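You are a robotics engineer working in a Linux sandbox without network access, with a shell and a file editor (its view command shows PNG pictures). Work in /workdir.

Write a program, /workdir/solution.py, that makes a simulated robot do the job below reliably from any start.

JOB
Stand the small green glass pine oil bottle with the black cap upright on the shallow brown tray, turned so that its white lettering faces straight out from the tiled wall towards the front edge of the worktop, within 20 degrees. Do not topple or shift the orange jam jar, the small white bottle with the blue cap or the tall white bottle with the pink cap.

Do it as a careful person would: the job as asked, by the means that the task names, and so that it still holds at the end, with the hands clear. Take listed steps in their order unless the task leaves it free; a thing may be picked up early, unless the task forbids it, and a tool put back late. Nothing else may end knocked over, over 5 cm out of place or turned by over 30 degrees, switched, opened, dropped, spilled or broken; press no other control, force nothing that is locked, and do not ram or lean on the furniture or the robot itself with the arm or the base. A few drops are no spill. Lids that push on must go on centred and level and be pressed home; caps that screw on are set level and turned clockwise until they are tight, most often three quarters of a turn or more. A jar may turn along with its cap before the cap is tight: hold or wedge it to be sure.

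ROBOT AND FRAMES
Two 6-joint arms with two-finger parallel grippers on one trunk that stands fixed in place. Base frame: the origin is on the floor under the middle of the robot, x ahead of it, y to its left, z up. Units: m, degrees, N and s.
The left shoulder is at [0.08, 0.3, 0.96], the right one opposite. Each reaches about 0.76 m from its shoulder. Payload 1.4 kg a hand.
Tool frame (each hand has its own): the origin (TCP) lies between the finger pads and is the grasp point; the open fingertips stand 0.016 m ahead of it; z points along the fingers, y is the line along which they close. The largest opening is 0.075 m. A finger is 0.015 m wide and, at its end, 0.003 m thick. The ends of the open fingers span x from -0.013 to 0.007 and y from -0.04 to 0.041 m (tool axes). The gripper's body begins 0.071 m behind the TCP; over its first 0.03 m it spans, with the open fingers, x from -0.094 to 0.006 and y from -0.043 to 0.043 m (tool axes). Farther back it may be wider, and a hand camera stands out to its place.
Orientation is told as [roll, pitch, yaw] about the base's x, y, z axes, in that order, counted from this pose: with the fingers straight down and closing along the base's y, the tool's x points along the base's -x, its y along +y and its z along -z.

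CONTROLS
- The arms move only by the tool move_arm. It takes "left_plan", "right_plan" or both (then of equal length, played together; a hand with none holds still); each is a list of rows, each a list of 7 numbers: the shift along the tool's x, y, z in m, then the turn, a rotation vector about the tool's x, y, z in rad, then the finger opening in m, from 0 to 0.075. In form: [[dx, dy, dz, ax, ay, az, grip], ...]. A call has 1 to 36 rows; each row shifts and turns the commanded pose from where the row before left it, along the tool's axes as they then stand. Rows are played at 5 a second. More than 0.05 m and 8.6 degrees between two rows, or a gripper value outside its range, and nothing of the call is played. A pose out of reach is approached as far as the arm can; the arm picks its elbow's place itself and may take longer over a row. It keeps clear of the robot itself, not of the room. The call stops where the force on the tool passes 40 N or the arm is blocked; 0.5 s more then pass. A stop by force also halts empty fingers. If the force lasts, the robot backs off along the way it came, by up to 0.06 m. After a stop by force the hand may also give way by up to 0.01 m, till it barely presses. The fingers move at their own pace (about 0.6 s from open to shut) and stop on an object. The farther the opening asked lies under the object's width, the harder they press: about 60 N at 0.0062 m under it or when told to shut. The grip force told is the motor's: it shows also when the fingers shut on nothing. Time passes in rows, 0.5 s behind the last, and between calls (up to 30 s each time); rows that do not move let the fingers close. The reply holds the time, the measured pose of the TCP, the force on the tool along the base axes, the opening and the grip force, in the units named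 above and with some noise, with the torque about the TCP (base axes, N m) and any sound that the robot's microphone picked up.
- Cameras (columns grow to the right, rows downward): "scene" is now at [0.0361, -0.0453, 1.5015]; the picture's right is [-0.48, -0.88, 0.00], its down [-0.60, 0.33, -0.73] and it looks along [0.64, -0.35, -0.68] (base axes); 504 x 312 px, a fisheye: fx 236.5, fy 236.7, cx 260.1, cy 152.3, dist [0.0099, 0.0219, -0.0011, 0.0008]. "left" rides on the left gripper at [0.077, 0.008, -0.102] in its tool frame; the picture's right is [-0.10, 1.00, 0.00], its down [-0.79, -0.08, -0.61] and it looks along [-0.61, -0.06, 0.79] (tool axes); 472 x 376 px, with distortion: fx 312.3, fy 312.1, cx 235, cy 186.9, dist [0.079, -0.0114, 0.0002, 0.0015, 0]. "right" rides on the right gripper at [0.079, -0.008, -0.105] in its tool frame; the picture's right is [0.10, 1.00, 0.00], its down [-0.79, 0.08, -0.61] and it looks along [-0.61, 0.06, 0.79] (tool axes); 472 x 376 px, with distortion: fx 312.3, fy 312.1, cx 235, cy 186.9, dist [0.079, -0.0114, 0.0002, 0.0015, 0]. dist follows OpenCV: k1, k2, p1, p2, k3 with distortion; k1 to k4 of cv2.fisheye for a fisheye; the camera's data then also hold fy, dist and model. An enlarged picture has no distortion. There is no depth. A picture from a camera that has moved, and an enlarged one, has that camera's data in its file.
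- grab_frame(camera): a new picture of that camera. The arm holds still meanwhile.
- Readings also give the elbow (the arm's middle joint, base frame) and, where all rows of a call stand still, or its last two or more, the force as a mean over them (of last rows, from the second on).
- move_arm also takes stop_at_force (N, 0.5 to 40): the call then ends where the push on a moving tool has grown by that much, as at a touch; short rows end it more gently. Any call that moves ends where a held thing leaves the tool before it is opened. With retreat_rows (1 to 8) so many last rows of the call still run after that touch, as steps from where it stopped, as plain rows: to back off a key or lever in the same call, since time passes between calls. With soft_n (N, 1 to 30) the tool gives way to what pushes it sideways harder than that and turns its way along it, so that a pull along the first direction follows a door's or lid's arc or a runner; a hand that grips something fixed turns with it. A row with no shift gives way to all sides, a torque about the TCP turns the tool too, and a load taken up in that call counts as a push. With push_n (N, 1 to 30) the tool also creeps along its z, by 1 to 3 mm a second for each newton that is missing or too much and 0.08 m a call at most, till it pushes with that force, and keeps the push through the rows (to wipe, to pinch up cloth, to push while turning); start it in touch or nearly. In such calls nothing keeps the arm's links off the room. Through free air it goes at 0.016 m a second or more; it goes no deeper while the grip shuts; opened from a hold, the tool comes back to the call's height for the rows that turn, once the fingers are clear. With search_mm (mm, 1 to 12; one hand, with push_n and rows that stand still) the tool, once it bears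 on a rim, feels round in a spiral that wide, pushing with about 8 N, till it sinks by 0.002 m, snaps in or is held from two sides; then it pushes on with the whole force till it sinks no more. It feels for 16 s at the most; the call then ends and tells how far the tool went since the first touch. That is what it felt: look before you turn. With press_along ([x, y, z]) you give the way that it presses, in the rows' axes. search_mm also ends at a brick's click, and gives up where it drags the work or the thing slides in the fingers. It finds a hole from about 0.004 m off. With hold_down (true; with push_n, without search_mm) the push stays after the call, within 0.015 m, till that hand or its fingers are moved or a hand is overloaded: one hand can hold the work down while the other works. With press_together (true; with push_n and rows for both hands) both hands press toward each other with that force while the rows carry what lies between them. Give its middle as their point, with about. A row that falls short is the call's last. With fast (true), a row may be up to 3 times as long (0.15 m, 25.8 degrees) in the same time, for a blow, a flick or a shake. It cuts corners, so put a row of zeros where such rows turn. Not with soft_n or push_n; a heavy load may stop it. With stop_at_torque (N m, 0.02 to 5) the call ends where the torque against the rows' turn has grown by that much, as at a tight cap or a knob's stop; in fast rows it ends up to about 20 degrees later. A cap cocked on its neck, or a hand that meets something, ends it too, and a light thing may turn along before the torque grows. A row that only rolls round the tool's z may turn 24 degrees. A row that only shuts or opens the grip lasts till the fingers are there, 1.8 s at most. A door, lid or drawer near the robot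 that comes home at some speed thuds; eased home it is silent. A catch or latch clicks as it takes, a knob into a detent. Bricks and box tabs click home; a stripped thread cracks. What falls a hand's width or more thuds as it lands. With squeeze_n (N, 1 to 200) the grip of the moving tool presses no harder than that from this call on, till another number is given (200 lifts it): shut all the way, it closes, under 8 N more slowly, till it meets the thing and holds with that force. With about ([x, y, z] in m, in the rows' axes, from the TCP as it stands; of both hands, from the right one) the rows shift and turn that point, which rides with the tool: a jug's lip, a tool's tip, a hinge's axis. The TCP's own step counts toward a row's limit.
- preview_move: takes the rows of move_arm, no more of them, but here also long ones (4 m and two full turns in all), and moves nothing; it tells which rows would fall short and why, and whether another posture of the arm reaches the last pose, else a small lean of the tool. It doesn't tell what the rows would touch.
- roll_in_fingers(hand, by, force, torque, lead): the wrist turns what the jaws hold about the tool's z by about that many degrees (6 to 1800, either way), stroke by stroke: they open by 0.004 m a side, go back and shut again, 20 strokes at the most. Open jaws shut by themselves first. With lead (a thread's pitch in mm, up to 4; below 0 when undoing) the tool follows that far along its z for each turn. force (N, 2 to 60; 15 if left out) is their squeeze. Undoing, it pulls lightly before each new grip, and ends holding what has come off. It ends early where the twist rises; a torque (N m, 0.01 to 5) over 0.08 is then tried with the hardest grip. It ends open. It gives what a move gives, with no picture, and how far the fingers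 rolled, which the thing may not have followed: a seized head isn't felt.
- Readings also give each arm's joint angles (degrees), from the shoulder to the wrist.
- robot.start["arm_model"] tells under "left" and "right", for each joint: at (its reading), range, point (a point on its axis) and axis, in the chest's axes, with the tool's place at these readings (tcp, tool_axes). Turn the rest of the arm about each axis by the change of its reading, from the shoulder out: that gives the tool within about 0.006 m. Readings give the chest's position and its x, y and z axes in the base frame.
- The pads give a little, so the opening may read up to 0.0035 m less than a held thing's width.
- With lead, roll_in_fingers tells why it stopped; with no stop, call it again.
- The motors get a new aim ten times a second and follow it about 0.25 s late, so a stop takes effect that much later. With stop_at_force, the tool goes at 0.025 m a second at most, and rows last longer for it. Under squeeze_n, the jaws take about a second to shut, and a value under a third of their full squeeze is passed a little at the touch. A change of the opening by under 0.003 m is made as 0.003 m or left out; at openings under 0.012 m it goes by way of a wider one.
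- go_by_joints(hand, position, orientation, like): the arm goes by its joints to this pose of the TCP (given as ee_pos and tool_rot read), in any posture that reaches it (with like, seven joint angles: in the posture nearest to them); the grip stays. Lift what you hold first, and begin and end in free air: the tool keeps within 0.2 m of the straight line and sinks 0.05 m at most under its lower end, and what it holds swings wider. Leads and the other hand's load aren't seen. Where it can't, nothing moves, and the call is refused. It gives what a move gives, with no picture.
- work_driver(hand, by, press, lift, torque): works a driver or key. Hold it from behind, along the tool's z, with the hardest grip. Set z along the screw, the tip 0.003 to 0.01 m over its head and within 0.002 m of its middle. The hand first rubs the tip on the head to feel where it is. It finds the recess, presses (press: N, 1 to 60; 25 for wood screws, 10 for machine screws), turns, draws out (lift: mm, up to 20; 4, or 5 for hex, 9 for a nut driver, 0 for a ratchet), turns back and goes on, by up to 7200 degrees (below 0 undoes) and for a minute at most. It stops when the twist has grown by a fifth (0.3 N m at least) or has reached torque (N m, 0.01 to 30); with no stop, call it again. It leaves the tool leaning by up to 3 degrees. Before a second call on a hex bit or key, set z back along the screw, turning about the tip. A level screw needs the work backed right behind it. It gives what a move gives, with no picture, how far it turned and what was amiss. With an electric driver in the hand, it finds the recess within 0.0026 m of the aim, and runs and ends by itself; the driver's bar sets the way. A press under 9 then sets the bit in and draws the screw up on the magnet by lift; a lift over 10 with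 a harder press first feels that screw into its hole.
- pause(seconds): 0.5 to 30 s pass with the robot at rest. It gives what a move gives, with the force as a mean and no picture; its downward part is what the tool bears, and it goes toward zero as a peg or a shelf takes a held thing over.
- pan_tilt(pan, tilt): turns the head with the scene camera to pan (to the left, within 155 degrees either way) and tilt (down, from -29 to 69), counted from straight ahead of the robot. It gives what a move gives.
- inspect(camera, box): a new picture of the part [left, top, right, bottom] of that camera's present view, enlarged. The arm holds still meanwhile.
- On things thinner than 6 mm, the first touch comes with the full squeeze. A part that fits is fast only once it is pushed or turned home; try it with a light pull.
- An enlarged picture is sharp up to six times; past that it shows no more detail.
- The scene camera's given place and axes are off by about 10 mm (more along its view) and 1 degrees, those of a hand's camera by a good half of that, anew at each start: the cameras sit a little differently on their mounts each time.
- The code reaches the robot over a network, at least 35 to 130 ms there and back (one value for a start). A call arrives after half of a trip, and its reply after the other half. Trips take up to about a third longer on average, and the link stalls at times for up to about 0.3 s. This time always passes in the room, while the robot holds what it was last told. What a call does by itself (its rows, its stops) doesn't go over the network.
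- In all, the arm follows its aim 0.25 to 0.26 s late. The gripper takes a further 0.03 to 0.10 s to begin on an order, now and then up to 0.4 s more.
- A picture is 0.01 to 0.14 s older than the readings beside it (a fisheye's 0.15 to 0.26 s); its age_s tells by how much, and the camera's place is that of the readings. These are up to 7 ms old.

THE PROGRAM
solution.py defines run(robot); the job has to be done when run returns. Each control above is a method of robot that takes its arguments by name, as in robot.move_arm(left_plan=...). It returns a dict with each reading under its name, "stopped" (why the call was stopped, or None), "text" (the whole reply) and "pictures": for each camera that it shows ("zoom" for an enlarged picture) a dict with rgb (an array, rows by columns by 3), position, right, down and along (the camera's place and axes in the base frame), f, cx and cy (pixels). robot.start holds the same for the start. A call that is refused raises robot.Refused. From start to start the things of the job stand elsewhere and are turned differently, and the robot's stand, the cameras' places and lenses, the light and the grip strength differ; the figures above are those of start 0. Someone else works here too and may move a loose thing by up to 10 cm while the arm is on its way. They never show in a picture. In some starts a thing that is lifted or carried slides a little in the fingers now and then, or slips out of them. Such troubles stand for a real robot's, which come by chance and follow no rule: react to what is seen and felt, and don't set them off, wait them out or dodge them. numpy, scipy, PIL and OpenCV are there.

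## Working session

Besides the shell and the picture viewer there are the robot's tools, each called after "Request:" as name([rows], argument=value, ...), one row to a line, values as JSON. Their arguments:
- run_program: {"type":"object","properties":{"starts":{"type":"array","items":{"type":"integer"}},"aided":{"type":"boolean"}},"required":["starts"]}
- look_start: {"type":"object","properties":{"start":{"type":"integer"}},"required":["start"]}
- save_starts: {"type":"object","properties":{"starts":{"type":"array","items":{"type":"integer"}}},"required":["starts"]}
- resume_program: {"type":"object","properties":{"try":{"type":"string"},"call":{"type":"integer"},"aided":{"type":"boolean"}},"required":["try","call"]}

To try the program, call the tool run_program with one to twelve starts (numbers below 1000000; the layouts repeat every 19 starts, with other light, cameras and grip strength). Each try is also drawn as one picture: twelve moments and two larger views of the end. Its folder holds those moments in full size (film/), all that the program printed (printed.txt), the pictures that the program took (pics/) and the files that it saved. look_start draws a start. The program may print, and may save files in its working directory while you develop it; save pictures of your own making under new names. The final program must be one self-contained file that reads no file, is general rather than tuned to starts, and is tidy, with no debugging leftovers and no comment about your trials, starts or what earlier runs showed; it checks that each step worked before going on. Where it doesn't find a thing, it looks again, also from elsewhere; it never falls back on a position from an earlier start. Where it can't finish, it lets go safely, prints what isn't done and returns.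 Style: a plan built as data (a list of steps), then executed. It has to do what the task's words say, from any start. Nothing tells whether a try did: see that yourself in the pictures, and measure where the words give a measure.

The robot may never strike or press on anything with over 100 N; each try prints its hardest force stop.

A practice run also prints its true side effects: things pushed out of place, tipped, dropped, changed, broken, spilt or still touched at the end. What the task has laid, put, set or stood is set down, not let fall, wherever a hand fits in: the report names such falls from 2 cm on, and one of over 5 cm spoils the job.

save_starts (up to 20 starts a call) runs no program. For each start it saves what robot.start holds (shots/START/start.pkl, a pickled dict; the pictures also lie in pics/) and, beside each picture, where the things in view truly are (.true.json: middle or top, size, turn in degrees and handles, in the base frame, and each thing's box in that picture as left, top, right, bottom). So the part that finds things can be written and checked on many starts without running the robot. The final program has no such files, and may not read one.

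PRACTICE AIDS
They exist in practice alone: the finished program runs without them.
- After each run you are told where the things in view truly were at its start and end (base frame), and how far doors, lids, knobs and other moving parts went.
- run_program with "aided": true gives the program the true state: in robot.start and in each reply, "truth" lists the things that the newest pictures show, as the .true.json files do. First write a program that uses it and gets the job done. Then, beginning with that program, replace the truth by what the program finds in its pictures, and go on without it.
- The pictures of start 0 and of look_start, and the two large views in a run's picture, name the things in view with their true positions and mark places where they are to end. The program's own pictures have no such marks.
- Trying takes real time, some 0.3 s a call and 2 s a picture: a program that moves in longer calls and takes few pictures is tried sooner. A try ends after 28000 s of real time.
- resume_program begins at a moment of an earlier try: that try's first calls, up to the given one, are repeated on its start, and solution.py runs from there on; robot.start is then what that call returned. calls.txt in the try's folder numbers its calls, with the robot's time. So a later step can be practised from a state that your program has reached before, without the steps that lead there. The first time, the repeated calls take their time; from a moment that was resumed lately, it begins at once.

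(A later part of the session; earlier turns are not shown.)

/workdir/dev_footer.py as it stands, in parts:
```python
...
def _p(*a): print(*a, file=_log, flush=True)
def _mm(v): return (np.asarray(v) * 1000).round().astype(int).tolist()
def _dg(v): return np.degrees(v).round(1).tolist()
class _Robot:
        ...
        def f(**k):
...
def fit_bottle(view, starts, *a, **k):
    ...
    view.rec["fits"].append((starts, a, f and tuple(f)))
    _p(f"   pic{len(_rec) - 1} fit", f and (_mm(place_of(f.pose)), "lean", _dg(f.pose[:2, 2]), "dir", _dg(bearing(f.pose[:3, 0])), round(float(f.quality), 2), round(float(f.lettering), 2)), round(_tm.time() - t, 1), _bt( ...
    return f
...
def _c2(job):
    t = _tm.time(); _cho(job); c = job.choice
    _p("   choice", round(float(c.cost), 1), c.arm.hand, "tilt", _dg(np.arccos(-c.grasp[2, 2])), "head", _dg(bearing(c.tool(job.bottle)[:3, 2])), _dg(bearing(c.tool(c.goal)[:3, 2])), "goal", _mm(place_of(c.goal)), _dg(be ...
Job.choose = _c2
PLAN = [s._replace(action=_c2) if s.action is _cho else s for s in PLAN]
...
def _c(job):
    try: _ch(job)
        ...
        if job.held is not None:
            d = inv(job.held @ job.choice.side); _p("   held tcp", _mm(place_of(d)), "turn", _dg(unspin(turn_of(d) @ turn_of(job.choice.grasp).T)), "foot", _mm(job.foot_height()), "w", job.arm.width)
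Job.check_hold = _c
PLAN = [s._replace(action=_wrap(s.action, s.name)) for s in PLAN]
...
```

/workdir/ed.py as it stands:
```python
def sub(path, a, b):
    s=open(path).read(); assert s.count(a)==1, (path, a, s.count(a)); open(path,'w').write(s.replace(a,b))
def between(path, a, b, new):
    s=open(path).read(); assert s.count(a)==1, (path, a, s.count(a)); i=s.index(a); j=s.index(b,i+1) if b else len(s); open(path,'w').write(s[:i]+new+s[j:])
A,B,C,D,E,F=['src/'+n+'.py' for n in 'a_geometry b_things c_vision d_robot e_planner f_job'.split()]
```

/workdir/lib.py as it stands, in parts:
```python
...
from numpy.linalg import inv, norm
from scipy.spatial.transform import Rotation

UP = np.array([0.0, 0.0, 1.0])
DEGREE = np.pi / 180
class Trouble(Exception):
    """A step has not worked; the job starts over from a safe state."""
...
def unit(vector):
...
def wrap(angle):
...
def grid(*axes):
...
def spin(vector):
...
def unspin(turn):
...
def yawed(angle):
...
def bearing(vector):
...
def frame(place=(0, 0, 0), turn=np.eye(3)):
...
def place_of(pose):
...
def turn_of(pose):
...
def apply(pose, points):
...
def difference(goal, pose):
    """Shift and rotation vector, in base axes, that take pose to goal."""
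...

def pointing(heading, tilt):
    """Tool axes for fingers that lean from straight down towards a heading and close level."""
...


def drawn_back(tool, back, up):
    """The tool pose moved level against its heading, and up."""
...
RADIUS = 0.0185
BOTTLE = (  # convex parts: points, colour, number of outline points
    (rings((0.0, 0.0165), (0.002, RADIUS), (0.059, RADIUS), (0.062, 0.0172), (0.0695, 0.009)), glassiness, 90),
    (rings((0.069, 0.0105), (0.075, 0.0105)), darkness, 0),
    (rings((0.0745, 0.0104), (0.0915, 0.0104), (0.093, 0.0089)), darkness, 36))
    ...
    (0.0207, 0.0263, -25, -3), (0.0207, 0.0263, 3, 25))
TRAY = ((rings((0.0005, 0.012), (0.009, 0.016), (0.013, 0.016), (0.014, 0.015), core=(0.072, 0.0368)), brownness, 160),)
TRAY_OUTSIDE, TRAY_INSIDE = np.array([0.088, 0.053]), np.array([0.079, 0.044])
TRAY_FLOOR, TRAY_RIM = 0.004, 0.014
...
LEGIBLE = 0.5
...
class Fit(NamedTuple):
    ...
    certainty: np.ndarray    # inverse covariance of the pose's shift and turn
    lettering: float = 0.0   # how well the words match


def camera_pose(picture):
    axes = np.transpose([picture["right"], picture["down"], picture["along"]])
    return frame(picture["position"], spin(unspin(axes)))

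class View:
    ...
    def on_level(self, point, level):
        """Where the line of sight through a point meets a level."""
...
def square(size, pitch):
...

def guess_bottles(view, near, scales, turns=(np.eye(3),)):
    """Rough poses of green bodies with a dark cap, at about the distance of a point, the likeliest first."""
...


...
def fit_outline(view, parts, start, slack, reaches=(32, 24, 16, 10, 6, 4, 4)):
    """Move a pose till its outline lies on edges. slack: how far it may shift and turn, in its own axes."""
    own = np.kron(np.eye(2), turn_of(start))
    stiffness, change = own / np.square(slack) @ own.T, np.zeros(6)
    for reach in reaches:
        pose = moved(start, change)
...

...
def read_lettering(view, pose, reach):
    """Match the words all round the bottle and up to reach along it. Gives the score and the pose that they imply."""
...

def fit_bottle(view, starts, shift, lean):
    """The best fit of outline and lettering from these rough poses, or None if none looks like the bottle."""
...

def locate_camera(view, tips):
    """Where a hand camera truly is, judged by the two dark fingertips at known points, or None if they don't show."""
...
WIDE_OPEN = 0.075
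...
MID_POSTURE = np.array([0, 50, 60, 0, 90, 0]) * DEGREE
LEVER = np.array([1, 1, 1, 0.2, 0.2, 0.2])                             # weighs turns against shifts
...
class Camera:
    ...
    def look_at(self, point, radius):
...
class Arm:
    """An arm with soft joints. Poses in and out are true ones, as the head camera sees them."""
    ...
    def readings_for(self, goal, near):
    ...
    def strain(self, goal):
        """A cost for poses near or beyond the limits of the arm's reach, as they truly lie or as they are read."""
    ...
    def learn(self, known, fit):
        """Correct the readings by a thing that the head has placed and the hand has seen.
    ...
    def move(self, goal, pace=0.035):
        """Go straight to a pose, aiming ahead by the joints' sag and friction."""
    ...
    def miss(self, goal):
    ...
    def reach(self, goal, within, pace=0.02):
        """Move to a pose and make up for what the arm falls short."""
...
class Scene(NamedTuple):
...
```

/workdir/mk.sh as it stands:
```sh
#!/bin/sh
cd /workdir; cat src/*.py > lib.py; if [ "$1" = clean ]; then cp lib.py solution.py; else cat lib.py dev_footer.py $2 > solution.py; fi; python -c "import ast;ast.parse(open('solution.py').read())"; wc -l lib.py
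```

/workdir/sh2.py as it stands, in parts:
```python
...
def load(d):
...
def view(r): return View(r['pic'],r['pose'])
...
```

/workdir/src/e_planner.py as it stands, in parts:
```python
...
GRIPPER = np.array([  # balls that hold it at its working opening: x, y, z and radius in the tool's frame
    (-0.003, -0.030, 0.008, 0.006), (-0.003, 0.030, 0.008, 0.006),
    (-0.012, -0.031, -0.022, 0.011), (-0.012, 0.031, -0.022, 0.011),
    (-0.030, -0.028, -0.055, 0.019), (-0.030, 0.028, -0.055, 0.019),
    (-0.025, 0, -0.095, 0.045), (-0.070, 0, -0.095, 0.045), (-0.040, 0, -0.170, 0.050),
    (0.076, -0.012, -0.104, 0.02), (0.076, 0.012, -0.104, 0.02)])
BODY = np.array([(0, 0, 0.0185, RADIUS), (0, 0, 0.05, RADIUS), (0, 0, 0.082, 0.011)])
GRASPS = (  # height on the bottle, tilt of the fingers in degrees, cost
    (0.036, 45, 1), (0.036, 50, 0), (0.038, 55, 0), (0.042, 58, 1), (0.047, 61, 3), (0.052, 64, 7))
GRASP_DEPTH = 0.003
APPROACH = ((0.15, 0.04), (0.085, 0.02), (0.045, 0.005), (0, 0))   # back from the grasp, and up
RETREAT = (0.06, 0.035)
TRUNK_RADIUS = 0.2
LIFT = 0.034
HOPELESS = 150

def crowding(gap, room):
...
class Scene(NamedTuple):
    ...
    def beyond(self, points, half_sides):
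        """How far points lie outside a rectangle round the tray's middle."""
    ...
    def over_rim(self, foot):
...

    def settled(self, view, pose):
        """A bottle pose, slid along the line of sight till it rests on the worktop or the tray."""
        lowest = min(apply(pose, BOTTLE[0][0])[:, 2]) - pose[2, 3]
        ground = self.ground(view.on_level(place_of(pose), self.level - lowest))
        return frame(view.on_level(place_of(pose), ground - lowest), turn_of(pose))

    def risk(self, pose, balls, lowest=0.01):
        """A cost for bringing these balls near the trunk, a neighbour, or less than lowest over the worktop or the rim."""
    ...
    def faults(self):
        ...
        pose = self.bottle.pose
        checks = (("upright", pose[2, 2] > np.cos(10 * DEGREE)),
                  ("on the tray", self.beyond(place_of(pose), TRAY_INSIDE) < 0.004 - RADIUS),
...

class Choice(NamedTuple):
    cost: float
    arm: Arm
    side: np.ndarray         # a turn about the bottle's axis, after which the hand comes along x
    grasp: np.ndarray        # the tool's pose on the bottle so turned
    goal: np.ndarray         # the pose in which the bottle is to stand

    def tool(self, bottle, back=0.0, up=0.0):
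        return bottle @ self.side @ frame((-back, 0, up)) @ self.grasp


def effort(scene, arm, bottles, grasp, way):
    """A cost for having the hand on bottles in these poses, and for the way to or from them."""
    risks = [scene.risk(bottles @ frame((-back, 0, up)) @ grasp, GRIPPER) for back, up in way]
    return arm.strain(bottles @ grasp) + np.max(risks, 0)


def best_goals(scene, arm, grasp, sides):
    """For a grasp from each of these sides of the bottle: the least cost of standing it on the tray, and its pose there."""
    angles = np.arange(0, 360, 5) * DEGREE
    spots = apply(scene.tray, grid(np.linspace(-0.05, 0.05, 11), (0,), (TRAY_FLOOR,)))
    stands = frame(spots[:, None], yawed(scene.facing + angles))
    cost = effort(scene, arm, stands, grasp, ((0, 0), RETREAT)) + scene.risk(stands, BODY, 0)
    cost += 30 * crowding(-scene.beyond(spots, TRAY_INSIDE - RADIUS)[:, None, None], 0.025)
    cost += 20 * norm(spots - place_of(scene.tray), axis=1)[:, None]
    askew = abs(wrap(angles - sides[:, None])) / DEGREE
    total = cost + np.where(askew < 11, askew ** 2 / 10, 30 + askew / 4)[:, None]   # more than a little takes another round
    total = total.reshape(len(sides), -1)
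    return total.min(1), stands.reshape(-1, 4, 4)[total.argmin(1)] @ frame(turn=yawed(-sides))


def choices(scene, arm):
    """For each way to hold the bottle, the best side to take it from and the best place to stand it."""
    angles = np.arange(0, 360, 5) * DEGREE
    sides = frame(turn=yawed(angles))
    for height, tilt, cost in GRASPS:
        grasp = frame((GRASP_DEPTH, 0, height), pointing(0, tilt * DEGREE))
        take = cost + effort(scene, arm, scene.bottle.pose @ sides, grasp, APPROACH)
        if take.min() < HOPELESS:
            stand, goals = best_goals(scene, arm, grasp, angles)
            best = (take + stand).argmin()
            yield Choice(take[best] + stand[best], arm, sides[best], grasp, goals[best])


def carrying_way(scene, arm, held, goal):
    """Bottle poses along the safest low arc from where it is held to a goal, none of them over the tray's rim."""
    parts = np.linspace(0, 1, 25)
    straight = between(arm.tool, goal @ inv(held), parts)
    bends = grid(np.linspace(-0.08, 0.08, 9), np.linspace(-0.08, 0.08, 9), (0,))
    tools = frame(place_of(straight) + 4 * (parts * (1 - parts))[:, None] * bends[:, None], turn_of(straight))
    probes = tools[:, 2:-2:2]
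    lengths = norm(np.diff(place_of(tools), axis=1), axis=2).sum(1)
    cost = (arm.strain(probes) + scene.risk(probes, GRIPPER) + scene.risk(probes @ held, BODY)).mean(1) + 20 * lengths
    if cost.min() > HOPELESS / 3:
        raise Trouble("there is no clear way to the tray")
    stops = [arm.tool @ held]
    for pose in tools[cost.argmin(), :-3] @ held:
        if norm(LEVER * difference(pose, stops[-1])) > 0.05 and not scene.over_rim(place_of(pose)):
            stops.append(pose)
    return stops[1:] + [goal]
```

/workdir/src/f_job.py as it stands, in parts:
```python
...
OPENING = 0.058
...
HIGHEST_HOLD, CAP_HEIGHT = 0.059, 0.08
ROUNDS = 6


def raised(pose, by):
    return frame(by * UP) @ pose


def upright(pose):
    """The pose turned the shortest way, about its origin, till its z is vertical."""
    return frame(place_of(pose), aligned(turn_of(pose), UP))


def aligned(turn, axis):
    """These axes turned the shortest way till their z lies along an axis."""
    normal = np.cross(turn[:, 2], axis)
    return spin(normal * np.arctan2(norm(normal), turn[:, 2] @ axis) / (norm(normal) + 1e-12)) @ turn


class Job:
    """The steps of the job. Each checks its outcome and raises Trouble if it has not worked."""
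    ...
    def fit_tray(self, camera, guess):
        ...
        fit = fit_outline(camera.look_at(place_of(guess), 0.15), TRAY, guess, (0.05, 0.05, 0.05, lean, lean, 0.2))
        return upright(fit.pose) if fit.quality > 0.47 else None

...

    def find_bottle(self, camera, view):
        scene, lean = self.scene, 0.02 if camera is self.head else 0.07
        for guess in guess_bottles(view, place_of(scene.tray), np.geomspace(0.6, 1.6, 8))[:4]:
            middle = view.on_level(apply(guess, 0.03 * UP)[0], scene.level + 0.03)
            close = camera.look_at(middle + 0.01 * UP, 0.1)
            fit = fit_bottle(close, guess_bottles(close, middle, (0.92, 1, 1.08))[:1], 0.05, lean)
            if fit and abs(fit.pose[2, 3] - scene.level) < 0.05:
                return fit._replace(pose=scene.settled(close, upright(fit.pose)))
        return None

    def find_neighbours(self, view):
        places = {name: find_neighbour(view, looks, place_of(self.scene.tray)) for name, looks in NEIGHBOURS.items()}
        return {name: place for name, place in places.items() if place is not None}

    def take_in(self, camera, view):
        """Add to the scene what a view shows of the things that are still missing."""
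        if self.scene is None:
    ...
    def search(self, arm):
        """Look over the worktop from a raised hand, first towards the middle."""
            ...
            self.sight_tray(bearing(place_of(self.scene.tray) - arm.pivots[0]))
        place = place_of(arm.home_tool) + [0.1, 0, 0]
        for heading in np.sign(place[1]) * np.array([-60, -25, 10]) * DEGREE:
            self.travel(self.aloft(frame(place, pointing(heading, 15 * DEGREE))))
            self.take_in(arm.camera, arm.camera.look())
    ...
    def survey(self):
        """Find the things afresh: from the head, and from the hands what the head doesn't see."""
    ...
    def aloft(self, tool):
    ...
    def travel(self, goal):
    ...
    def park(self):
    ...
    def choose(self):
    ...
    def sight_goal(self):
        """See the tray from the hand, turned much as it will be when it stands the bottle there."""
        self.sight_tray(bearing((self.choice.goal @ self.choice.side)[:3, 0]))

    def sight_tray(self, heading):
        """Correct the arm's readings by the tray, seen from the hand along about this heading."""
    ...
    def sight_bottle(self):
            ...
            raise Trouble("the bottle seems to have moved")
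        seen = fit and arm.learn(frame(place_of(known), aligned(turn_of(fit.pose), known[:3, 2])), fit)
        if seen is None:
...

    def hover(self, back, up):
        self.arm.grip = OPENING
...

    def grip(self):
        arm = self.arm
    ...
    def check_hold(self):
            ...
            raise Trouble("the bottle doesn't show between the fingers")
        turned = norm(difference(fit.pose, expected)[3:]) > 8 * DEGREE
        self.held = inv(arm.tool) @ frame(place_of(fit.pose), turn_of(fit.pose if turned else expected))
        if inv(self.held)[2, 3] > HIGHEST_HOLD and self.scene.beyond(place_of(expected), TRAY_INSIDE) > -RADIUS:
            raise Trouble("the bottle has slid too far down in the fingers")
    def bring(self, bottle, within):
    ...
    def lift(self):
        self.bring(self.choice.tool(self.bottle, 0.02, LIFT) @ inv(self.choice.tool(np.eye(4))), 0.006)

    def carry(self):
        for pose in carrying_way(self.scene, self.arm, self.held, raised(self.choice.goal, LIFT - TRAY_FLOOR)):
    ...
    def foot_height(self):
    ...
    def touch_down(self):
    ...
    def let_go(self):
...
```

View /workdir/my/z.png

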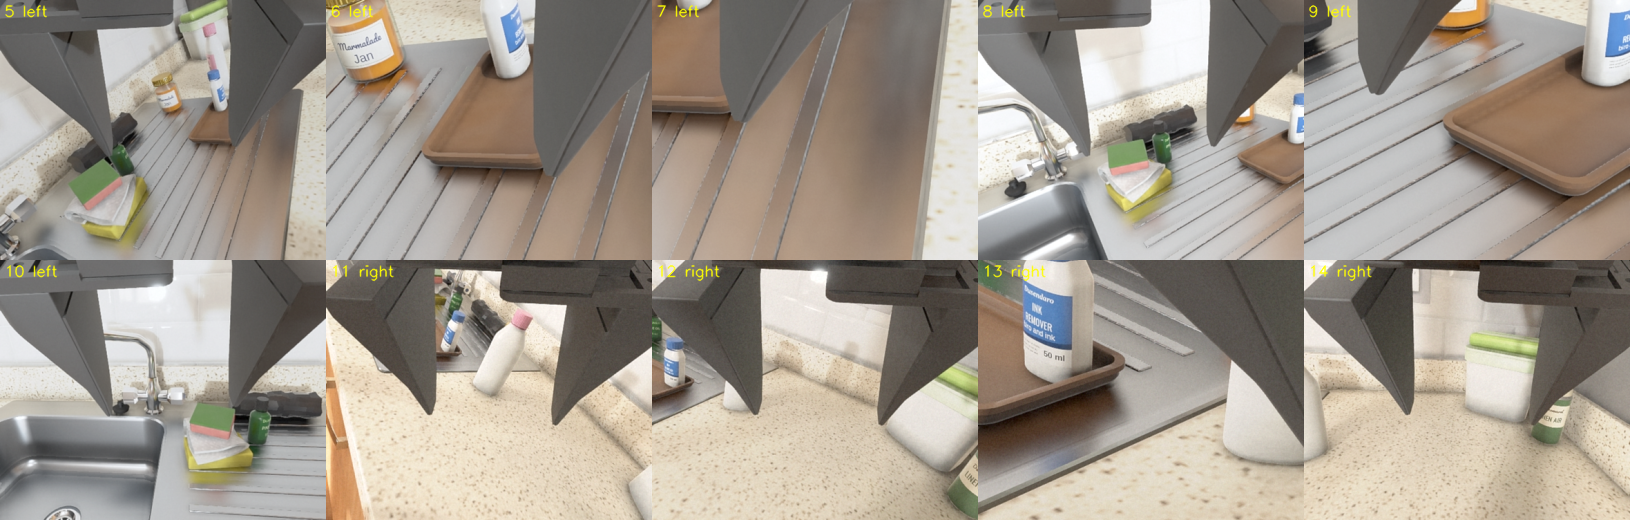

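```bash
cd /workdir && grep -h "held tcp" runs/01[578]*/log.txt | python -c "
import sys,re
v=[abs(float(re.search(r'turn \[.*?, .*?, (.*?)\]',l)[1])) for l in sys.stdin]; print(len(v), sorted(v)[-8:])"
python - <<'E'
from ed import *
# geometry: aligned / upright move next to the other helpers
between(F,"def raised(pose, by):","class Job:","")
sub(A,"def pointing(heading, tilt):",'''def raised(pose, by):
    return frame(by * UP) @ pose


def aligned(pose, axis):
    """The pose turned the shortest way, about its origin, till its z lies along an axis."""
    normal = np.cross(pose[:3, 2], axis)
    angle = np.arctan2(norm(normal), pose[:3, 2] @ axis)
    return frame(place_of(pose), spin(normal * angle / (norm(normal) + 1e-12)) @ turn_of(pose))


def stands(pose):
    return pose[2, 2] > 0.7


def pointing(heading, tilt):''')
# vision
sub(C,'''def guess_bottles(view, near, scales, turns=(np.eye(3),)):''','''def guess_bottles(view, near, scales, turns):''')
sub(C,'''    """Move a pose till its outline lies on edges. slack: how far it may shift and turn, in its own axes."""
    own = np.kron(np.eye(2), turn_of(start))
    stiffness, change = own / np.square(slack) @ own.T, np.zeros(6)
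''','''    """Move a pose till its outline lies on edges. slack: how far it may shift in its own axes and turn in the base's."""
    axes = block_diag(turn_of(start), np.eye(3))
    stiffness, change = axes / np.square(slack) @ axes.T, np.zeros(6)
''')
sub(A,"from scipy.spatial","from scipy.linalg import block_diag\nfrom scipy.spatial")
between(C,"def fit_bottle(view, starts, shift, lean):","def locate_camera",'''def fit_bottle(view, starts, shift, lean, swing=0.0):
    """The best fit of outline and lettering from these rough poses, or None if none looks like the bottle."""
    fits, turn = [], (lean, lean, lean + swing)
    for start in starts:
        fit = fit_outline(view, BOTTLE, start, (shift, shift, shift, *turn))
        score, pose = read_lettering(view, fit.pose, 0.025)
        if score > LEGIBLE:
            fit = fit_outline(view, BOTTLE, pose, (shift, shift, 5e-4, *turn), (16, 10, 6, 4, 4))
            score, pose = read_lettering(view, fit.pose, 0.002)
        if score > LEGIBLE:
            fit = fit._replace(pose=frame(place_of(fit.pose), turn_of(pose)), lettering=score)
        if fit.likeness > 0.42:
            fits.append(fit)
    return max(fits, key=lambda fit: fit.likeness, default=None)


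''')
sub(C,'''    lettering: float = 0.0   # how well the words match
''','''    lettering: float = 0.0   # how well the words match

    @property
    def likeness(self):
        return self.quality + self.lettering / 4
''')
sub(B,"TRAY = ((rings","""STANDING = np.eye(3)[None]   # lettering that doesn't show is taken to face away, or down
LYING = yawed(np.arange(0, 360, 15) * DEGREE) @ spin([0, np.pi / 2, 0])
TRAY = ((rings""")
# planner
between(E,"    def settled(self, view, pose):","    def risk(",'''    def settled(self, view, pose):
        """A bottle pose, slid along the line of sight till it stands or lies on the worktop or the tray."""
        pose, height = (aligned(pose, UP), 0) if stands(pose) else (aligned(pose, unit(pose[:3, 2] * [1, 1, 0])), RADIUS)
        ground = self.ground(view.on_level(place_of(pose), self.level + height))
        return frame(view.on_level(place_of(pose), ground + height), turn_of(pose))

''')
sub(E,'("upright", pose[2, 2] > np.cos(10 * DEGREE))','("upright", stands(pose))')
sub(E,'''GRASP_DEPTH = 0.003
''','''DEPTH_STANDING, DEPTH_LYING = 0.003, -0.005                        # of the grasp point beyond the bottle's axis
SWIVEL_GRASPS = frame((DEPTH_LYING, 0, 0.036), np.array([pointing(0, 105 * DEGREE), pointing(np.pi, -75 * DEGREE)]))
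''')
sub(E,"LIFT = 0.034\n","LIFT, CARRY_STEP = 0.034, 0.02\n")
between(E,"def choices(scene, arm):","def carrying_way",'''def standing_grasp(height, tilt, depth):
    return frame((depth, 0, height), pointing(0, tilt * DEGREE))


def best_bed(scene, arm, side, grasp):
    """For a grasp on the lying bottle: the least cost of laying it so that it can be stood up next, and its pose then."""
    middle = apply(scene.bottle.pose, 0.04 * UP)[0]
    shifts = grid(*[(-0.03, 0, 0.03)] * 2, (0,))[:, None]
    beds = frame(middle + shifts, yawed(np.arange(0, 360, 15) * DEGREE)) @ frame(-middle) @ scene.bottle.pose
    cost = effort(scene, arm, beds @ side, grasp, APPROACH[-2:]) + scene.risk(beds, BODY, 0) + 300 * norm(shifts, axis=2)
    cost += effort(scene, arm, beds @ side, standing_grasp(*GRASPS[3][:2], DEPTH_LYING), APPROACH)
    cost += 20 * scene.over_rim(apply(beds, BODY[:, :3])).sum(-1)
    return cost.min(), beds.reshape(-1, 4, 4)[cost.argmin()]


def choices(scene, arm):
    """For each way to hold the bottle, the best side to take it from and the best place to put it."""
    angles, bottle = np.arange(0, 360, 5) * DEGREE, scene.bottle.pose
    sides = frame(turn=yawed(angles))
    for height, tilt, cost in GRASPS:
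        grasp = standing_grasp(height, tilt, DEPTH_STANDING if stands(bottle) else DEPTH_LYING)
        take = cost + effort(scene, arm, bottle @ sides, grasp, APPROACH)
        if take.min() < HOPELESS:
            stand, goals = best_goals(scene, arm, grasp, angles)
            best = (take + stand).argmin()
            yield Choice(take[best] + stand[best], arm, sides[best], grasp, goals[best])
    for grasp in () if stands(bottle) else SWIVEL_GRASPS:
        take = effort(scene, arm, bottle @ sides, grasp, APPROACH) + 20 * (bottle @ sides)[:, 2, 0]
        cost, bed = best_bed(scene, arm, sides[take.argmin()], grasp)
        yield Choice(take.min() + cost + 110, arm, sides[take.argmin()], grasp, bed)


''')
between(E,"def carrying_way",None,'''def carrying_way(scene, arm, held, goal):
    """Bottle poses, a short step apart, along the safest low arc from where it is held to a goal."""
    parts = np.linspace(0, 1, 49)
    straight = between(arm.tool, goal @ inv(held), parts)
    bends = grid(np.linspace(-0.08, 0.08, 9), np.linspace(-0.08, 0.08, 9), (0,))
    tools = frame(place_of(straight) + 4 * (parts * (1 - parts))[:, None] * bends[:, None], turn_of(straight))
    probes = tools[:, 4:-4:4]
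    lengths = norm(np.diff(place_of(tools), axis=1), axis=2).sum(1)
    cost = (arm.strain(probes) + scene.risk(probes, GRIPPER) + scene.risk(probes @ held, BODY)).mean(1) + 20 * lengths
    if cost.min() > HOPELESS / 3:
        raise Trouble("there is no clear way to carry the bottle")
    stops = [arm.tool @ held]
    for pose in tools[cost.argmin(), :-2] @ held:
        if norm(LEVER * difference(pose, stops[-1])) > CARRY_STEP:
            stops.append(pose)
    return stops[1:] + [goal]


''')
# job
sub(F,"return upright(fit.pose) if fit.quality > 0.47 else None","return aligned(fit.pose, UP) if fit.quality > 0.47 else None")
between(F,"    def find_bottle(self, camera, view):","    def find_neighbours",'''    def find_bottle(self, camera, view):
        scene, lean, fits = self.scene, 0.02 if camera is self.head else 0.07, []
        for turns in (STANDING, LYING):
            for guess in guess_bottles(view, place_of(scene.tray), np.geomspace(0.6, 1.6, 8), turns)[:3]:
                middle = view.on_level(apply(guess, 0.03 * UP)[0], scene.level + 0.03)
                close = camera.look_at(middle + 0.01 * UP, 0.1)
                for ways in (STANDING, LYING):
                    fit = fit_bottle(close, guess_bottles(close, middle, (0.92, 1, 1.08), ways)[:1], 0.05, lean, 0.15)
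                    if fit and abs(fit.pose[2, 3] - scene.level) < 0.05:
                        fits.append(fit._replace(pose=scene.settled(close, fit.pose)))
                best = max(fits, key=lambda fit: fit.likeness + 0.05 * stands(fit.pose), default=None)
                if best and best.likeness > 0.7:
                    return best
        return max(fits, key=lambda fit: fit.likeness + 0.05 * stands(fit.pose), default=None)

''')
sub(F,'''        place = place_of(arm.home_tool) + [0.1, 0, 0]
        for heading in np.sign(place[1]) * np.array([-60, -25, 10]) * DEGREE:
            self.travel(self.aloft(frame(place, pointing(heading, 15 * DEGREE))))''','''        place = place_of(arm.home_tool) + [0.08, 0, 0]
        for heading in np.sign(place[1]) * np.array([-65, -45, -20, 10]) * DEGREE:
            self.travel(self.aloft(frame(place, pointing(heading, 35 * DEGREE))))''')
sub(F,"self.sight_tray(bearing((self.choice.goal @ self.choice.side)[:3, 0]))","self.sight_tray(bearing(self.choice.tool(self.choice.goal)[:3, 1]) - np.pi / 2)")
sub(F,"arm.learn(frame(place_of(known), aligned(turn_of(fit.pose), known[:3, 2])), fit)","arm.learn(aligned(frame(place_of(known), turn_of(fit.pose)), known[:3, 2]), fit)")
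between(F,"        turned = norm(difference(fit.pose, expected)","        if inv(self.held)[2, 3]",'''        tilted = fit.pose[:3, 2] @ expected[:3, 2] < np.cos(8 * DEGREE)
        seen = aligned(frame(place_of(fit.pose), turn_of(expected)), (fit.pose if tilted else expected)[:3, 2])
        self.held = inv(arm.tool) @ seen
''')
sub(F,"        self.bring(self.choice.tool(self.bottle, 0.02, LIFT) @ inv(self.choice.tool(np.eye(4))), 0.006)","""        ahead = (self.bottle @ self.choice.side)[:3, 0] * [1, 1, 0]
        self.bring(frame(LIFT * UP - 0.02 * ahead) @ self.bottle, 0.006)""")
sub(F,"ROUNDS = 6","ROUNDS = 9")
sub('dev_footer.py','''"lean", _dg(f.pose[:2, 2]),''','''"axis", f.pose[:3, 2].round(2).tolist(),''')
E
cat > x_topple.py <<'E'
# dev: first stand the bottle somewhere on the way and push it over; then the job proper
_run2 = _run
def _topple(robot):
    rng = np.random.default_rng(int(abs(robot.start["pictures"]["scene"]["position"][0]) * 1e4) + _SEED)
    job = Job(robot); job.survey()
    for _, action, arguments in PLAN[:10]: action(job, *arguments)
    start, goal = job.arm.tool @ job.held, raised(job.choice.goal, LIFT - TRAY_FLOOR)
    way = carrying_way(job.scene, job.arm, job.held, goal)
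    way = [p for p in way if not job.scene.over_rim(place_of(p)) and job.scene.beyond(place_of(p), TRAY_INSIDE) > 0]
    job.bring(way[rng.integers(len(way) // 2, len(way))], 0.01)
    job.arm.move(raised(job.arm.tool, 0.012 - job.foot_height())); job.touch_down()
    foot = place_of(job.arm.tool @ job.held); job.let_go(); arm = job.arm
    arm.move(drawn_back(arm.tool, *RETREAT), 0.015)
    angle = _DIRS(rng) * DEGREE; d = np.array([np.cos(angle), np.sin(angle), 0]); _p("PUSH", _dg(angle), _mm(foot))
    arm.grip = 0.0
    tool = frame(foot + 0.088 * UP - 0.045 * d, pointing(0, 25 * DEGREE))
    job.travel(raised(tool, 0.04)); arm.reach(tool, 0.004); arm.move(frame(0.065 * d) @ tool, 0.015)
    arm.grip = WIDE_OPEN; arm.move(raised(arm.tool, 0.05)); job.park(); _p("TOPPLED")
def _run(robot):
    try: _topple(robot)
    except Trouble as e: print("prelude failed", e); return
    _run2(robot)
_SEED = 0
_DIRS = lambda rng: rng.choice([0, 10, 180, 150, 200, 90, 230, 120, -30, -90])
ROUNDS = 0
E
./mk.sh dev x_topple.py; python - <<'E'
import pickle,glob,numpy as np
for d in sorted(glob.glob('/workdir/shots/*/start.pkl'),key=lambda d:int(d.split('/')[-2]))[:20]:
    s=pickle.load(open(d,'rb')); rng=np.random.default_rng(int(abs(s["pictures"]["scene"]["position"][0])*1e4)); rng.integers(2,5)
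    print(d.split('/')[-2], rng.choice([0, 10, 180, 150, 200, 90, 230, 120, -30, -90]),end='; ')
E
cat t10.py | head -30
```

```text
155 [0.7, 0.7, 0.7, 0.7, 8.2, 8.2, 8.2, 8.2]
1171 lib.py
0 150; 1 -90; 2 -30; 3 230; 4 -90; 5 150; 6 120; 7 0; 8 180; 9 90; 10 120; 11 150; 12 -90; 13 150; 14 200; 15 90; 16 200; 17 230; 18 180; from lib import *
import pickle,time
class R: start=pickle.load(open('shots/0/start.pkl','rb'))
arms=[Arm(R,h) for h in ('left','right')]
for jar in [(0.69,-0.08),(0.692,0.06),(0.625,0.03)]:
  sc=Scene(frame((.52,-.04,.914),yawed(np.pi/2)),np.pi,{"jam jar":np.array(jar),"blue-capped bottle":np.array((.54,-.1)),"pink-capped bottle":np.array((.55,-.32)),"pile of sponges":np.array((.628,.249))},Fit(frame((.68,.15,.914),yawed(-130*DEGREE)),1,None,1))
  for a in arms:
    t=time.time()
    for c in choices(sc,a):
        print(a.hand,round(c.cost,1),np.degrees([np.arccos(-c.grasp[2,2]),bearing(c.tool(sc.bottle.pose)[:3,2]),bearing(c.tool(c.goal)[:3,2])]).round(),place_of(c.goal).round(3),np.degrees(a.readings_for(c.tool(sc.bottle.pose),MID_POSTURE)).round())
    print(round(time.time()-t,2))
  a=arms[0]; c=min(choices(sc,a),key=lambda c:c.cost); a.tool=raised(c.tool(sc.bottle.pose),LIFT); t=time.time()
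  print([ (*place_of(p).round(3).tolist(),round(np.degrees(bearing(p[:3,0])))) for p in carrying_way(sc,a,inv(c.side@c.grasp),raised(c.goal,.03))],time.time()-t)
a=Arm(R,'left')
for g in (raised(a.tool,.11),raised(frame((.68,.15,.95),pointing(0,.96)),.19)):
    q=a.readings_for(g,a.joints); print(np.degrees(q).round(),difference(a.true_pose(q),g).round(3))
```

```bash
cd /workdir && cat > t22.py <<'E'
from lib import *
import pickle,time,sys
from multiprocessing import Pool
class R: start=pickle.load(open('shots/0/start.pkl','rb'))
arms=[Arm(R,h) for h in ('left','right')]
def one(a):
  (x,y),h=a
  pose=frame((x,y,.914+RADIUS),LYING[h])@frame((0,0,-.045)); out=''
  for k in range(2):
    sc=Scene(frame((.52,-.04,.914),yawed(np.pi/2)),np.pi,{"jam jar":np.array((0.69,-0.03)),"blue-capped bottle":np.array((.54,-.1)),"pink-capped bottle":np.array((.55,-.32)),"pile of sponges":np.array((.628,.249))},Fit(pose,1,None,0))
    c=min((c for a in arms for c in choices(sc,a)),key=lambda c:c.cost)
    a=c.arm; a.tool=raised(c.tool(pose),LIFT)
    try: n=len(carrying_way(sc,a,inv(c.side@c.grasp),raised(c.goal,.03)))
    except Trouble: n='X'
    out+=f"{a.hand[0]}{'S' if stands(c.goal) else 'V%d'%np.degrees(bearing(c.goal[:3,2]))}:{c.cost:.0f}/{n} "
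    if stands(c.goal): break
    pose=c.goal
  return f"{h*15}: {out}"
if __name__=='__main__':
  for p in [(.62,.13),(.55,.11),(.48,.08),(.53,-.0)]:
    t=time.time(); print(p,' | '.join(Pool(8).map(one,[(p,h) for h in range(0,24,2)])),round(time.time()-t))
E
nproc; OMP_NUM_THREADS=1 python t22.py
```

```text
2
(0.62, 0.13) 0: lV75:794/X lV90:263/7  | 30: lV89:618/11 lS:171/24  | 60: lV105:458/10 lS:193/X  | 90: lV104:415/8 lS:195/X  | 120: lV104:594/6 lS:198/X  | 150: lV105:839/X lS:191/X  | 180: lV-120:769/X lS:120/16  | 210: lV-104:520/11 lS:169/16  | 240: lS:121/17  | 270: lV-120:392/9 lS:82/18  | 300: lV-105:449/9 lS:154/17  | 330: lV-105:705/X lS:123/17  24
(0.55, 0.11) 0: lV75:226/12 lS:96/24  | 30: lV75:170/9 lS:96/24  | 60: lV89:158/6 lS:63/24  | 90: lS:108/24  | 120: lV89:203/7 lS:66/24  | 150: rS:204/18  | 180: lV-135:320/10 lS:59/18  | 210: lV-135:158/7 lS:57/17  | 240: lS:69/17  | 270: lV-120:148/6 lS:60/17  | 300: lV-105:157/8 lS:75/18  | 330: lV-105:287/14 lS:76/18  27
(0.48, 0.08) 0: lV59:140/10 lS:66/24  | 30: lV59:123/6 lS:66/24  | 60: lS:76/24  | 90: lS:63/X  | 120: lV74:195/8 lS:60/24  | 150: rS:95/17  | 180: lV-135:141/8 lS:55/17  | 210: lS:75/16  | 240: lS:62/18  | 270: lV-120:116/9 lS:57/18  | 300: lV-119:113/11 lS:57/18  | 330: lV59:117/15 lS:67/24  27
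(0.53, -0.0) 0: lV59:318/11 lS:138/24  | 30: lV75:273/9 lS:72/24  | 60: lS:140/24  | 90: lS:131/24  | 120: rS:181/16  | 150: rS:80/19  | 180: lV-135:439/10 lS:93/16  | 210: lS:68/17  | 240: lS:169/16  | 270: lV-135:264/10 lS:81/16  | 300: lV-119:497/11 lS:157/16  | 330: rV-75:786/10 lV-120:453/8  23
```

```bash
cd /workdir && cat > t23.py <<'E'
from lib import *
import pickle,time,sys
class R: start=pickle.load(open('shots/0/start.pkl','rb'))
arms=[Arm(R,h) for h in ('left','right')]
sc=Scene(frame((.52,-.04,.914),yawed(np.pi/2)),np.pi,{"jam jar":np.array((0.69,-0.03)),"blue-capped bottle":np.array((.54,-.1)),"pink-capped bottle":np.array((.55,-.32)),"pile of sponges":np.array((.628,.249))},None)
G={f'A{t}':frame((-.005,0,z),pointing(0,t*DEGREE)) for t,z in((45,.036),(58,.042),(64,.052),(90,.036),(105,.036),(125,.036))}
G|={f'B{t}':frame((-.005,0,z),pointing(np.pi,-t*DEGREE)) for t,z in((35,.045),(42,.05),(50,.055),(60,.04),(75,.036),(90,.036))}
a=arms[0]
print('heading     '+' '.join(f'{h:7d}' for h in range(0,360,30)))
for p in [(.6,.13),(.53,.10)]:
  print(p)
  poses=frame((*p,.914+RADIUS),LYING[::2])@frame((0,0,-.045))
  for n,g in G.items():
    s=a.strain(poses@g); r=effort(sc,a,poses,g,APPROACH)-s
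    print(f'{n:11s}',' '.join(f'{min(x,999):4.0f}+{min(y,99):<2.0f}' for x,y in zip(s,r)))
print('stand, by heading of the hand')
for p in [(.52,-.02),(.53,.11)]:
 for n,g in G.items():
  if n[0]=='B' and int(n[1:])<=50 or n=='A58':
    poses=frame((*p,.918),yawed(np.arange(0,360,30)*DEGREE)); s=a.strain(poses@g); r=effort(sc,a,poses,g,((0,0),RETREAT))-s
    print(f'{n:11s}',' '.join(f'{min(x,999):4.0f}+{min(y,99):<2.0f}' for x,y in zip(s,r)))
E
python t23.py
```

```text
heading           0      30      60      90     120     150     180     210     240     270     300     330
(0.6, 0.13)
A45          999+83  999+99  861+99  209+99  598+99  999+85  999+80  438+99  316+99  966+99  999+99  999+96
A58          999+3   999+43  815+99  281+99  569+62  999+5   999+0   407+0   368+0   901+11  999+91  999+8 
A64          999+3   999+42  812+99  316+99  673+59  999+5   999+0   614+0   397+0   891+9   999+99  999+6 
A90          796+5   732+8   629+56  513+56  865+12  999+6   999+1   740+2   532+3   648+3   746+3   801+1 
A105         415+4   465+2   548+10  641+10  999+6   999+3   999+2   966+1   626+29  533+29  454+3   411+2 
A125           2+1   810+0   446+0   817+0   999+54  999+1   999+5   999+6   758+99  385+99   63+13    1+5 
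B35          999+28  999+44  865+99  999+99    0+44    0+29    0+23    0+99  348+66  963+82  999+99  999+29
B42          999+5   999+11  835+99  295+99    0+12    0+6     0+0     1+10  384+0   919+4   999+94  999+2 
B50          999+5   999+6   795+99  402+99    7+11    0+6     0+0    19+0   458+0   865+2   999+99  999+0 
B60          999+2   999+14  695+99  432+99  999+18  715+2   106+3   999+1   474+1   737+1   999+14  999+3 
B75          999+1   883+2   599+29  561+29  529+5   513+1   515+5   533+7   567+21  605+21  999+8   999+6 
B90          999+0   656+2   517+3   687+3   829+4   906+0   899+5   809+13  660+56  490+56  784+17  999+6 
(0.53, 0.1)
A45          999+79  999+99  469+99    3+94  720+79  999+79  999+79  205+88  150+99  826+99  999+99  999+99
A58          999+0   922+34  416+99    4+15  698+0   999+0   999+0   179+0   162+0   699+22  999+5   999+35
A64          999+0   859+40  409+74    6+17  681+0   999+0   999+0   159+0   181+0   662+13  999+8   999+24
A90          455+0   385+1   280+2   193+0   883+0   999+0   999+0   406+0   235+0   339+0   429+0   472+0 
A105          96+0   154+0   241+0   384+0   999+0   999+0   999+0   641+0   304+7   193+0   118+0    83+0 
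A125           0+0     0+0   209+0   664+0   999+0   999+3   999+0   975+28  420+40   17+8     0+0     0+0 
B35          999+23  999+49  537+99    0+30    0+23    0+23    0+23    0+23  205+99  908+33  999+99  999+44
B42          999+0   999+29  499+99    2+9     0+0     0+0     0+0     0+0   206+12  831+27  999+5   999+50
B50          999+0   999+31  455+70    8+9     0+0     0+0     0+0     0+0   209+0   737+7   999+6   999+13
B60          999+0   841+14  363+18   72+4     0+0     0+0     0+0     8+0   208+0   553+0   999+0   999+0 
B75          999+0   575+0   286+0   230+0   201+0   999+0   193+0   215+0   250+0   347+0   999+0   999+0 
B90          999+0   339+0   233+0   389+0   519+0   580+0   557+0   456+2   302+3   171+2   827+0   999+0 
stand, by heading of the hand
A58            0+1    81+11  747+87  999+99  999+99  999+85  999+99  999+10  530+2     0+0     0+0     0+0 
B35          793+0   167+7   724+99  999+99  999+99  999+99  999+99  999+14  533+1   124+0   999+0   999+0 
B42          798+0    97+6   747+99  999+99  999+99  999+99  999+99  999+20  534+5   130+0   999+0   999+0 
B50          818+0    36+6   770+99  999+99  999+99  999+99  999+99  999+16  533+9   155+0   999+0   999+0 
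A58            0+0     0+0   238+12  982+99  999+40  999+99  999+0   999+55  642+99    1+10    0+0     0+0 
B35          999+0   178+0   208+0   797+99  999+86  999+99  999+0   999+47  527+99    7+24  633+0   999+0 
B42          999+0   180+0   216+0   885+99  999+93  999+99  999+0   999+76  578+99    4+26  633+0   999+0 
B50          999+0   199+0   228+1   979+99  999+97  999+99  999+0   999+91  634+99    2+26  650+0   999+0 
```

```bash
cd /workdir && python - <<'E'
from ed import *
between(E,"DEPTH_STANDING, DEPTH_LYING","RETREAT =",'''GRASP_DEPTH = 0.003
LYING_GRASPS = (  # height on the bottle, and tilt of the fingers in degrees: below zero, they come from the cap's end
    (0.046, -45), (0.052, -38), (0.040, -25), (0.036, 20), (0.036, 35))
APPROACH = (0.15, 0.085, 0.045, 0)      # back from the grasp
CLIMB_STANDING, CLIMB_LYING = 0.24, 0.8   # how steeply the hand comes down to it
''')
between(E,"class Choice(NamedTuple):","def best_goals",'''class Choice(NamedTuple):
    cost: float
    arm: Arm
    grasp: np.ndarray        # the tool's pose on the bottle
    goal: np.ndarray         # the pose in which the bottle is to rest


def approaching(bottle, grasp, back):
    climb = np.where(stands(bottle), CLIMB_STANDING, CLIMB_LYING)
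    return drawn_back(bottle @ grasp, back, back * climb[..., None])


def taking_cost(scene, arm, bottle, grasp):
    risks = [scene.risk(approaching(bottle, grasp, back), GRIPPER) for back in APPROACH]
    return arm.strain(bottle @ grasp) + np.max(risks, 0)


def leaving_cost(scene, arm, bottle, grasp):
    risks = [scene.risk(tool, GRIPPER) for tool in (bottle @ grasp, drawn_back(bottle @ grasp, *RETREAT))]
    return arm.strain(bottle @ grasp) + np.max(risks, 0) + scene.risk(bottle, BODY, 0)


''')
between(E,"def best_goals","def carrying_way",'''def best_goals(scene, arm, grasp, sides):
    """For a grasp from each of these sides of the bottle: the least cost of standing it on the tray, and its pose there."""
    angles = np.arange(0, 360, 5) * DEGREE
    spots = apply(scene.tray, grid(np.linspace(-0.05, 0.05, 11), (0,), (TRAY_FLOOR,)))
    goals = frame(spots[:, None], yawed(scene.facing + angles))
    cost = leaving_cost(scene, arm, goals, grasp)
    cost += 30 * crowding(-scene.beyond(spots, TRAY_INSIDE - RADIUS)[:, None, None], 0.025)
    cost += 20 * norm(spots - place_of(scene.tray), axis=1)[:, None]
    askew = abs(wrap(angles - sides[:, None])) / DEGREE
    total = cost + np.where(askew < 11, askew ** 2 / 10, 30 + askew / 4)[:, None]   # more than a little takes another round
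    total = total.reshape(len(sides), -1)
    return total.min(1), goals.reshape(-1, 4, 4)[total.argmin(1)] @ frame(turn=yawed(-sides))


def placing_choices(scene, arm):
    """For each way to hold the standing bottle, the best side to take it from and the best place on the tray."""
    angles = np.arange(0, 360, 5) * DEGREE
    sides = frame(turn=yawed(angles))
    for height, tilt, cost in GRASPS:
        grasp = frame((GRASP_DEPTH, 0, height), pointing(0, tilt * DEGREE))
        take = cost + taking_cost(scene, arm, scene.bottle.pose @ sides, grasp)
        if take.min() < HOPELESS:
            leave, goals = best_goals(scene, arm, grasp, angles)
            best = (take + leave).argmin()
            yield Choice(take[best] + leave[best], arm, sides[best] @ grasp, goals[best])


def righting_choices(scene, arm):
    """For each way to hold the lying bottle, the best place near by to stand it, or else to lay it cap towards the arm."""
    bottle = scene.bottle.pose
    side = frame(turn=yawed(bearing(-bottle[2, :3])))   # turns its x downwards
    middle = apply(bottle, 0.045 * UP)[0]
    spots = middle + grid(*[np.linspace(-0.06, 0.06, 5)] * 2, (0,))
    spots[:, 2] = scene.ground(spots)
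    goals = frame(spots[:, None], yawed(np.arange(0, 360, 15) * DEGREE)).reshape(-1, 4, 4)
    goals = np.concatenate([goals, goals @ frame((-0.045, 0, RADIUS), LYING[0])])
    points = apply(goals, BODY[:, :3])
    cost = 200 * norm(points[:, 1, :2] - middle[:2], axis=1) + 20 * scene.over_rim(points).sum(1)
    cost += ~stands(goals) * (70 + 30 * goals[:, :3, 2] @ unit(middle - arm.pivots[0]))
    for height, tilt in LYING_GRASPS:
        grasp = frame((-0.005, 0, height), LYING[0].T @ pointing(np.pi * (tilt < 0), abs(tilt) * DEGREE))
        take = taking_cost(scene, arm, bottle @ side, grasp)
        if take < HOPELESS:
            leave = cost + leaving_cost(scene, arm, goals, grasp)
            yield Choice(take + leave.min(), arm, side @ grasp, goals[leave.argmin()] @ inv(side))


def choices(scene, arm):
    return (placing_choices if stands(scene.bottle.pose) else righting_choices)(scene, arm)


''')
sub(A,"    return pose[2, 2] > 0.7","    return pose[..., 2, 2] > 0.7")
sub(F,"bearing(self.choice.tool(self.choice.goal)[:3, 1]) - np.pi / 2","bearing((self.choice.goal @ self.choice.grasp)[:3, 2])")
between(F,"    def hover(self, back, up):","    def grip(self):",'''    def grasp_pose(self, back=0.0):
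        return approaching(self.bottle, self.choice.grasp, back)

    def hover(self, back):
        self.arm.grip = OPENING
        self.travel(self.grasp_pose(back))
        self.sight_bottle()

    def close_in(self, back):
        self.choose()
        self.arm.reach(self.grasp_pose(back), 0.008)
        self.sight_bottle()

    def straddle(self):
        self.choose()
        for _ in range(3):
            self.arm.reach(self.grasp_pose(), 0.004, 0.01)
            self.sight_bottle()
            if norm(place_of(self.grasp_pose()) - place_of(self.arm.tool)) < 0.004:
                return
        if self.arm.miss(self.grasp_pose()) > 0.01:
            raise Trouble("the fingers don't get round the bottle")

''')
between(F,"        ahead = (self.bottle @","    def carry(self):",'''        self.bring(drawn_back(self.grasp_pose(), 0.02, LIFT) @ inv(self.choice.grasp), 0.006)

''')
for k in range(3): sub(F,f"APPROACH[{k}])",f"(APPROACH[{k}],))")
sub('dev_footer.py','''_dg(np.arccos(-c.grasp[2, 2])), "head", _dg(bearing(c.tool(job.bottle)[:3, 2])), _dg(bearing(c.tool(c.goal)[:3, 2])), "goal", _mm(place_of(c.goal)), _dg(bearing(c.goal[:3, 0])), "elbow", _dg(c.arm.readings_for(c.tool(job.bottle), MID_POSTURE)[2])''','''_dg(np.arccos(-c.grasp[2, 2])), "head", _dg(bearing((job.bottle @ c.grasp)[:3, 2])), _dg(bearing((c.goal @ c.grasp)[:3, 2])), "goal", _mm(place_of(c.goal)), c.goal[:3, 2].round(1).tolist(), _dg(bearing(c.goal[:3, 0])), "elbow", _dg(c.arm.readings_for(job.bottle @ c.grasp, MID_POSTURE)[2])''')
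sub('dev_footer.py','''d = inv(job.held @ job.choice.side); _p("   held tcp", _mm(place_of(d)), "turn", _dg(unspin(turn_of(d) @ turn_of(job.choice.grasp).T))''','''d = inv(job.held); _p("   held tcp", _mm(place_of(d) - place_of(job.choice.grasp) * [1, 1, 0]), "turn", _dg(unspin(turn_of(d) @ turn_of(job.choice.grasp).T))''')
sub('t22.py',"c.tool(pose)","pose@c.grasp"); sub('t22.py',"inv(c.side@c.grasp)","inv(c.grasp)")
sub('t22.py',"for k in range(2)","for k in range(4)"); sub('t22.py',"key=lambda c:c.cost)","key=lambda c:c.cost,default=None)\n    if c is None or c.cost>HOPELESS: out+='NO'; break")
sub('t22.py',"Pool(8)","Pool(2)")
E
./mk.sh; OMP_NUM_THREADS=1 python t22.py
```

```text
1185 lib.py
(0.62, 0.13) 0: lV29:124/8 lV45:94/6 lV45:91/6 lV45:91/6  | 30: NO | 60: NO | 90: NO | 120: lS:97/18  | 150: lS:30/20  | 180: lS:24/24  | 210: lS:76/24  | 240: NO | 270: NO | 300: NO | 330: lV29:123/12 lV45:94/6 lV45:91/6 lV45:91/6  8
(0.55, 0.11) 0: lV45:92/7 lV45:86/4 lV45:86/4 lV45:86/4  | 30: lV45:94/6 lV45:86/4 lV45:86/4 lV45:86/4  | 60: NO | 90: lS:92/17  | 120: lS:7/17  | 150: lS:7/19  | 180: lS:7/24  | 210: lS:7/24  | 240: NO | 270: NO | 300: lV45:92/16 lV45:86/4 lV45:86/4 lV45:86/4  | 330: lV45:92/12 lV45:86/4 lV45:86/4 lV45:86/4  16
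(0.48, 0.08) 0: lV45:149/9 lV45:82/4 lV45:82/4 lV45:82/4  | 30: lV45:110/5 lV45:85/4 lV45:85/4 lV45:85/4  | 60: rV105:100/8 lS:0/24  | 90: lS:4/17  | 120: lS:4/17  | 150: lS:21/19  | 180: lS:80/24  | 210: lS:8/24  | 240: rS:22/20  | 270: rS:52/19  | 300: lV45:87/16 lV45:85/4 lV45:85/4 lV45:85/4  | 330: lV45:101/12 lV45:85/4 lV45:85/4 lV45:85/4  24
(0.53, -0.0) 0: rV15:128/5 rV15:120/2 rV15:120/2 rV15:120/2  | 30: rV15:121/4 rV15:120/2 rV15:120/2 rV15:120/2  | 60: NO | 90: lS:72/18  | 120: lS:17/19  | 150: lS:12/24  | 180: rS:15/24  | 210: rS:12/24  | 240: rS:62/19  | 270: NO | 300: lV-15:125/8 lV-15:121/2 lV-15:121/2 lV-15:121/2  | 330: lV-15:120/4 lV-15:121/2 lV-15:121/2 lV-15:121/2  18
```

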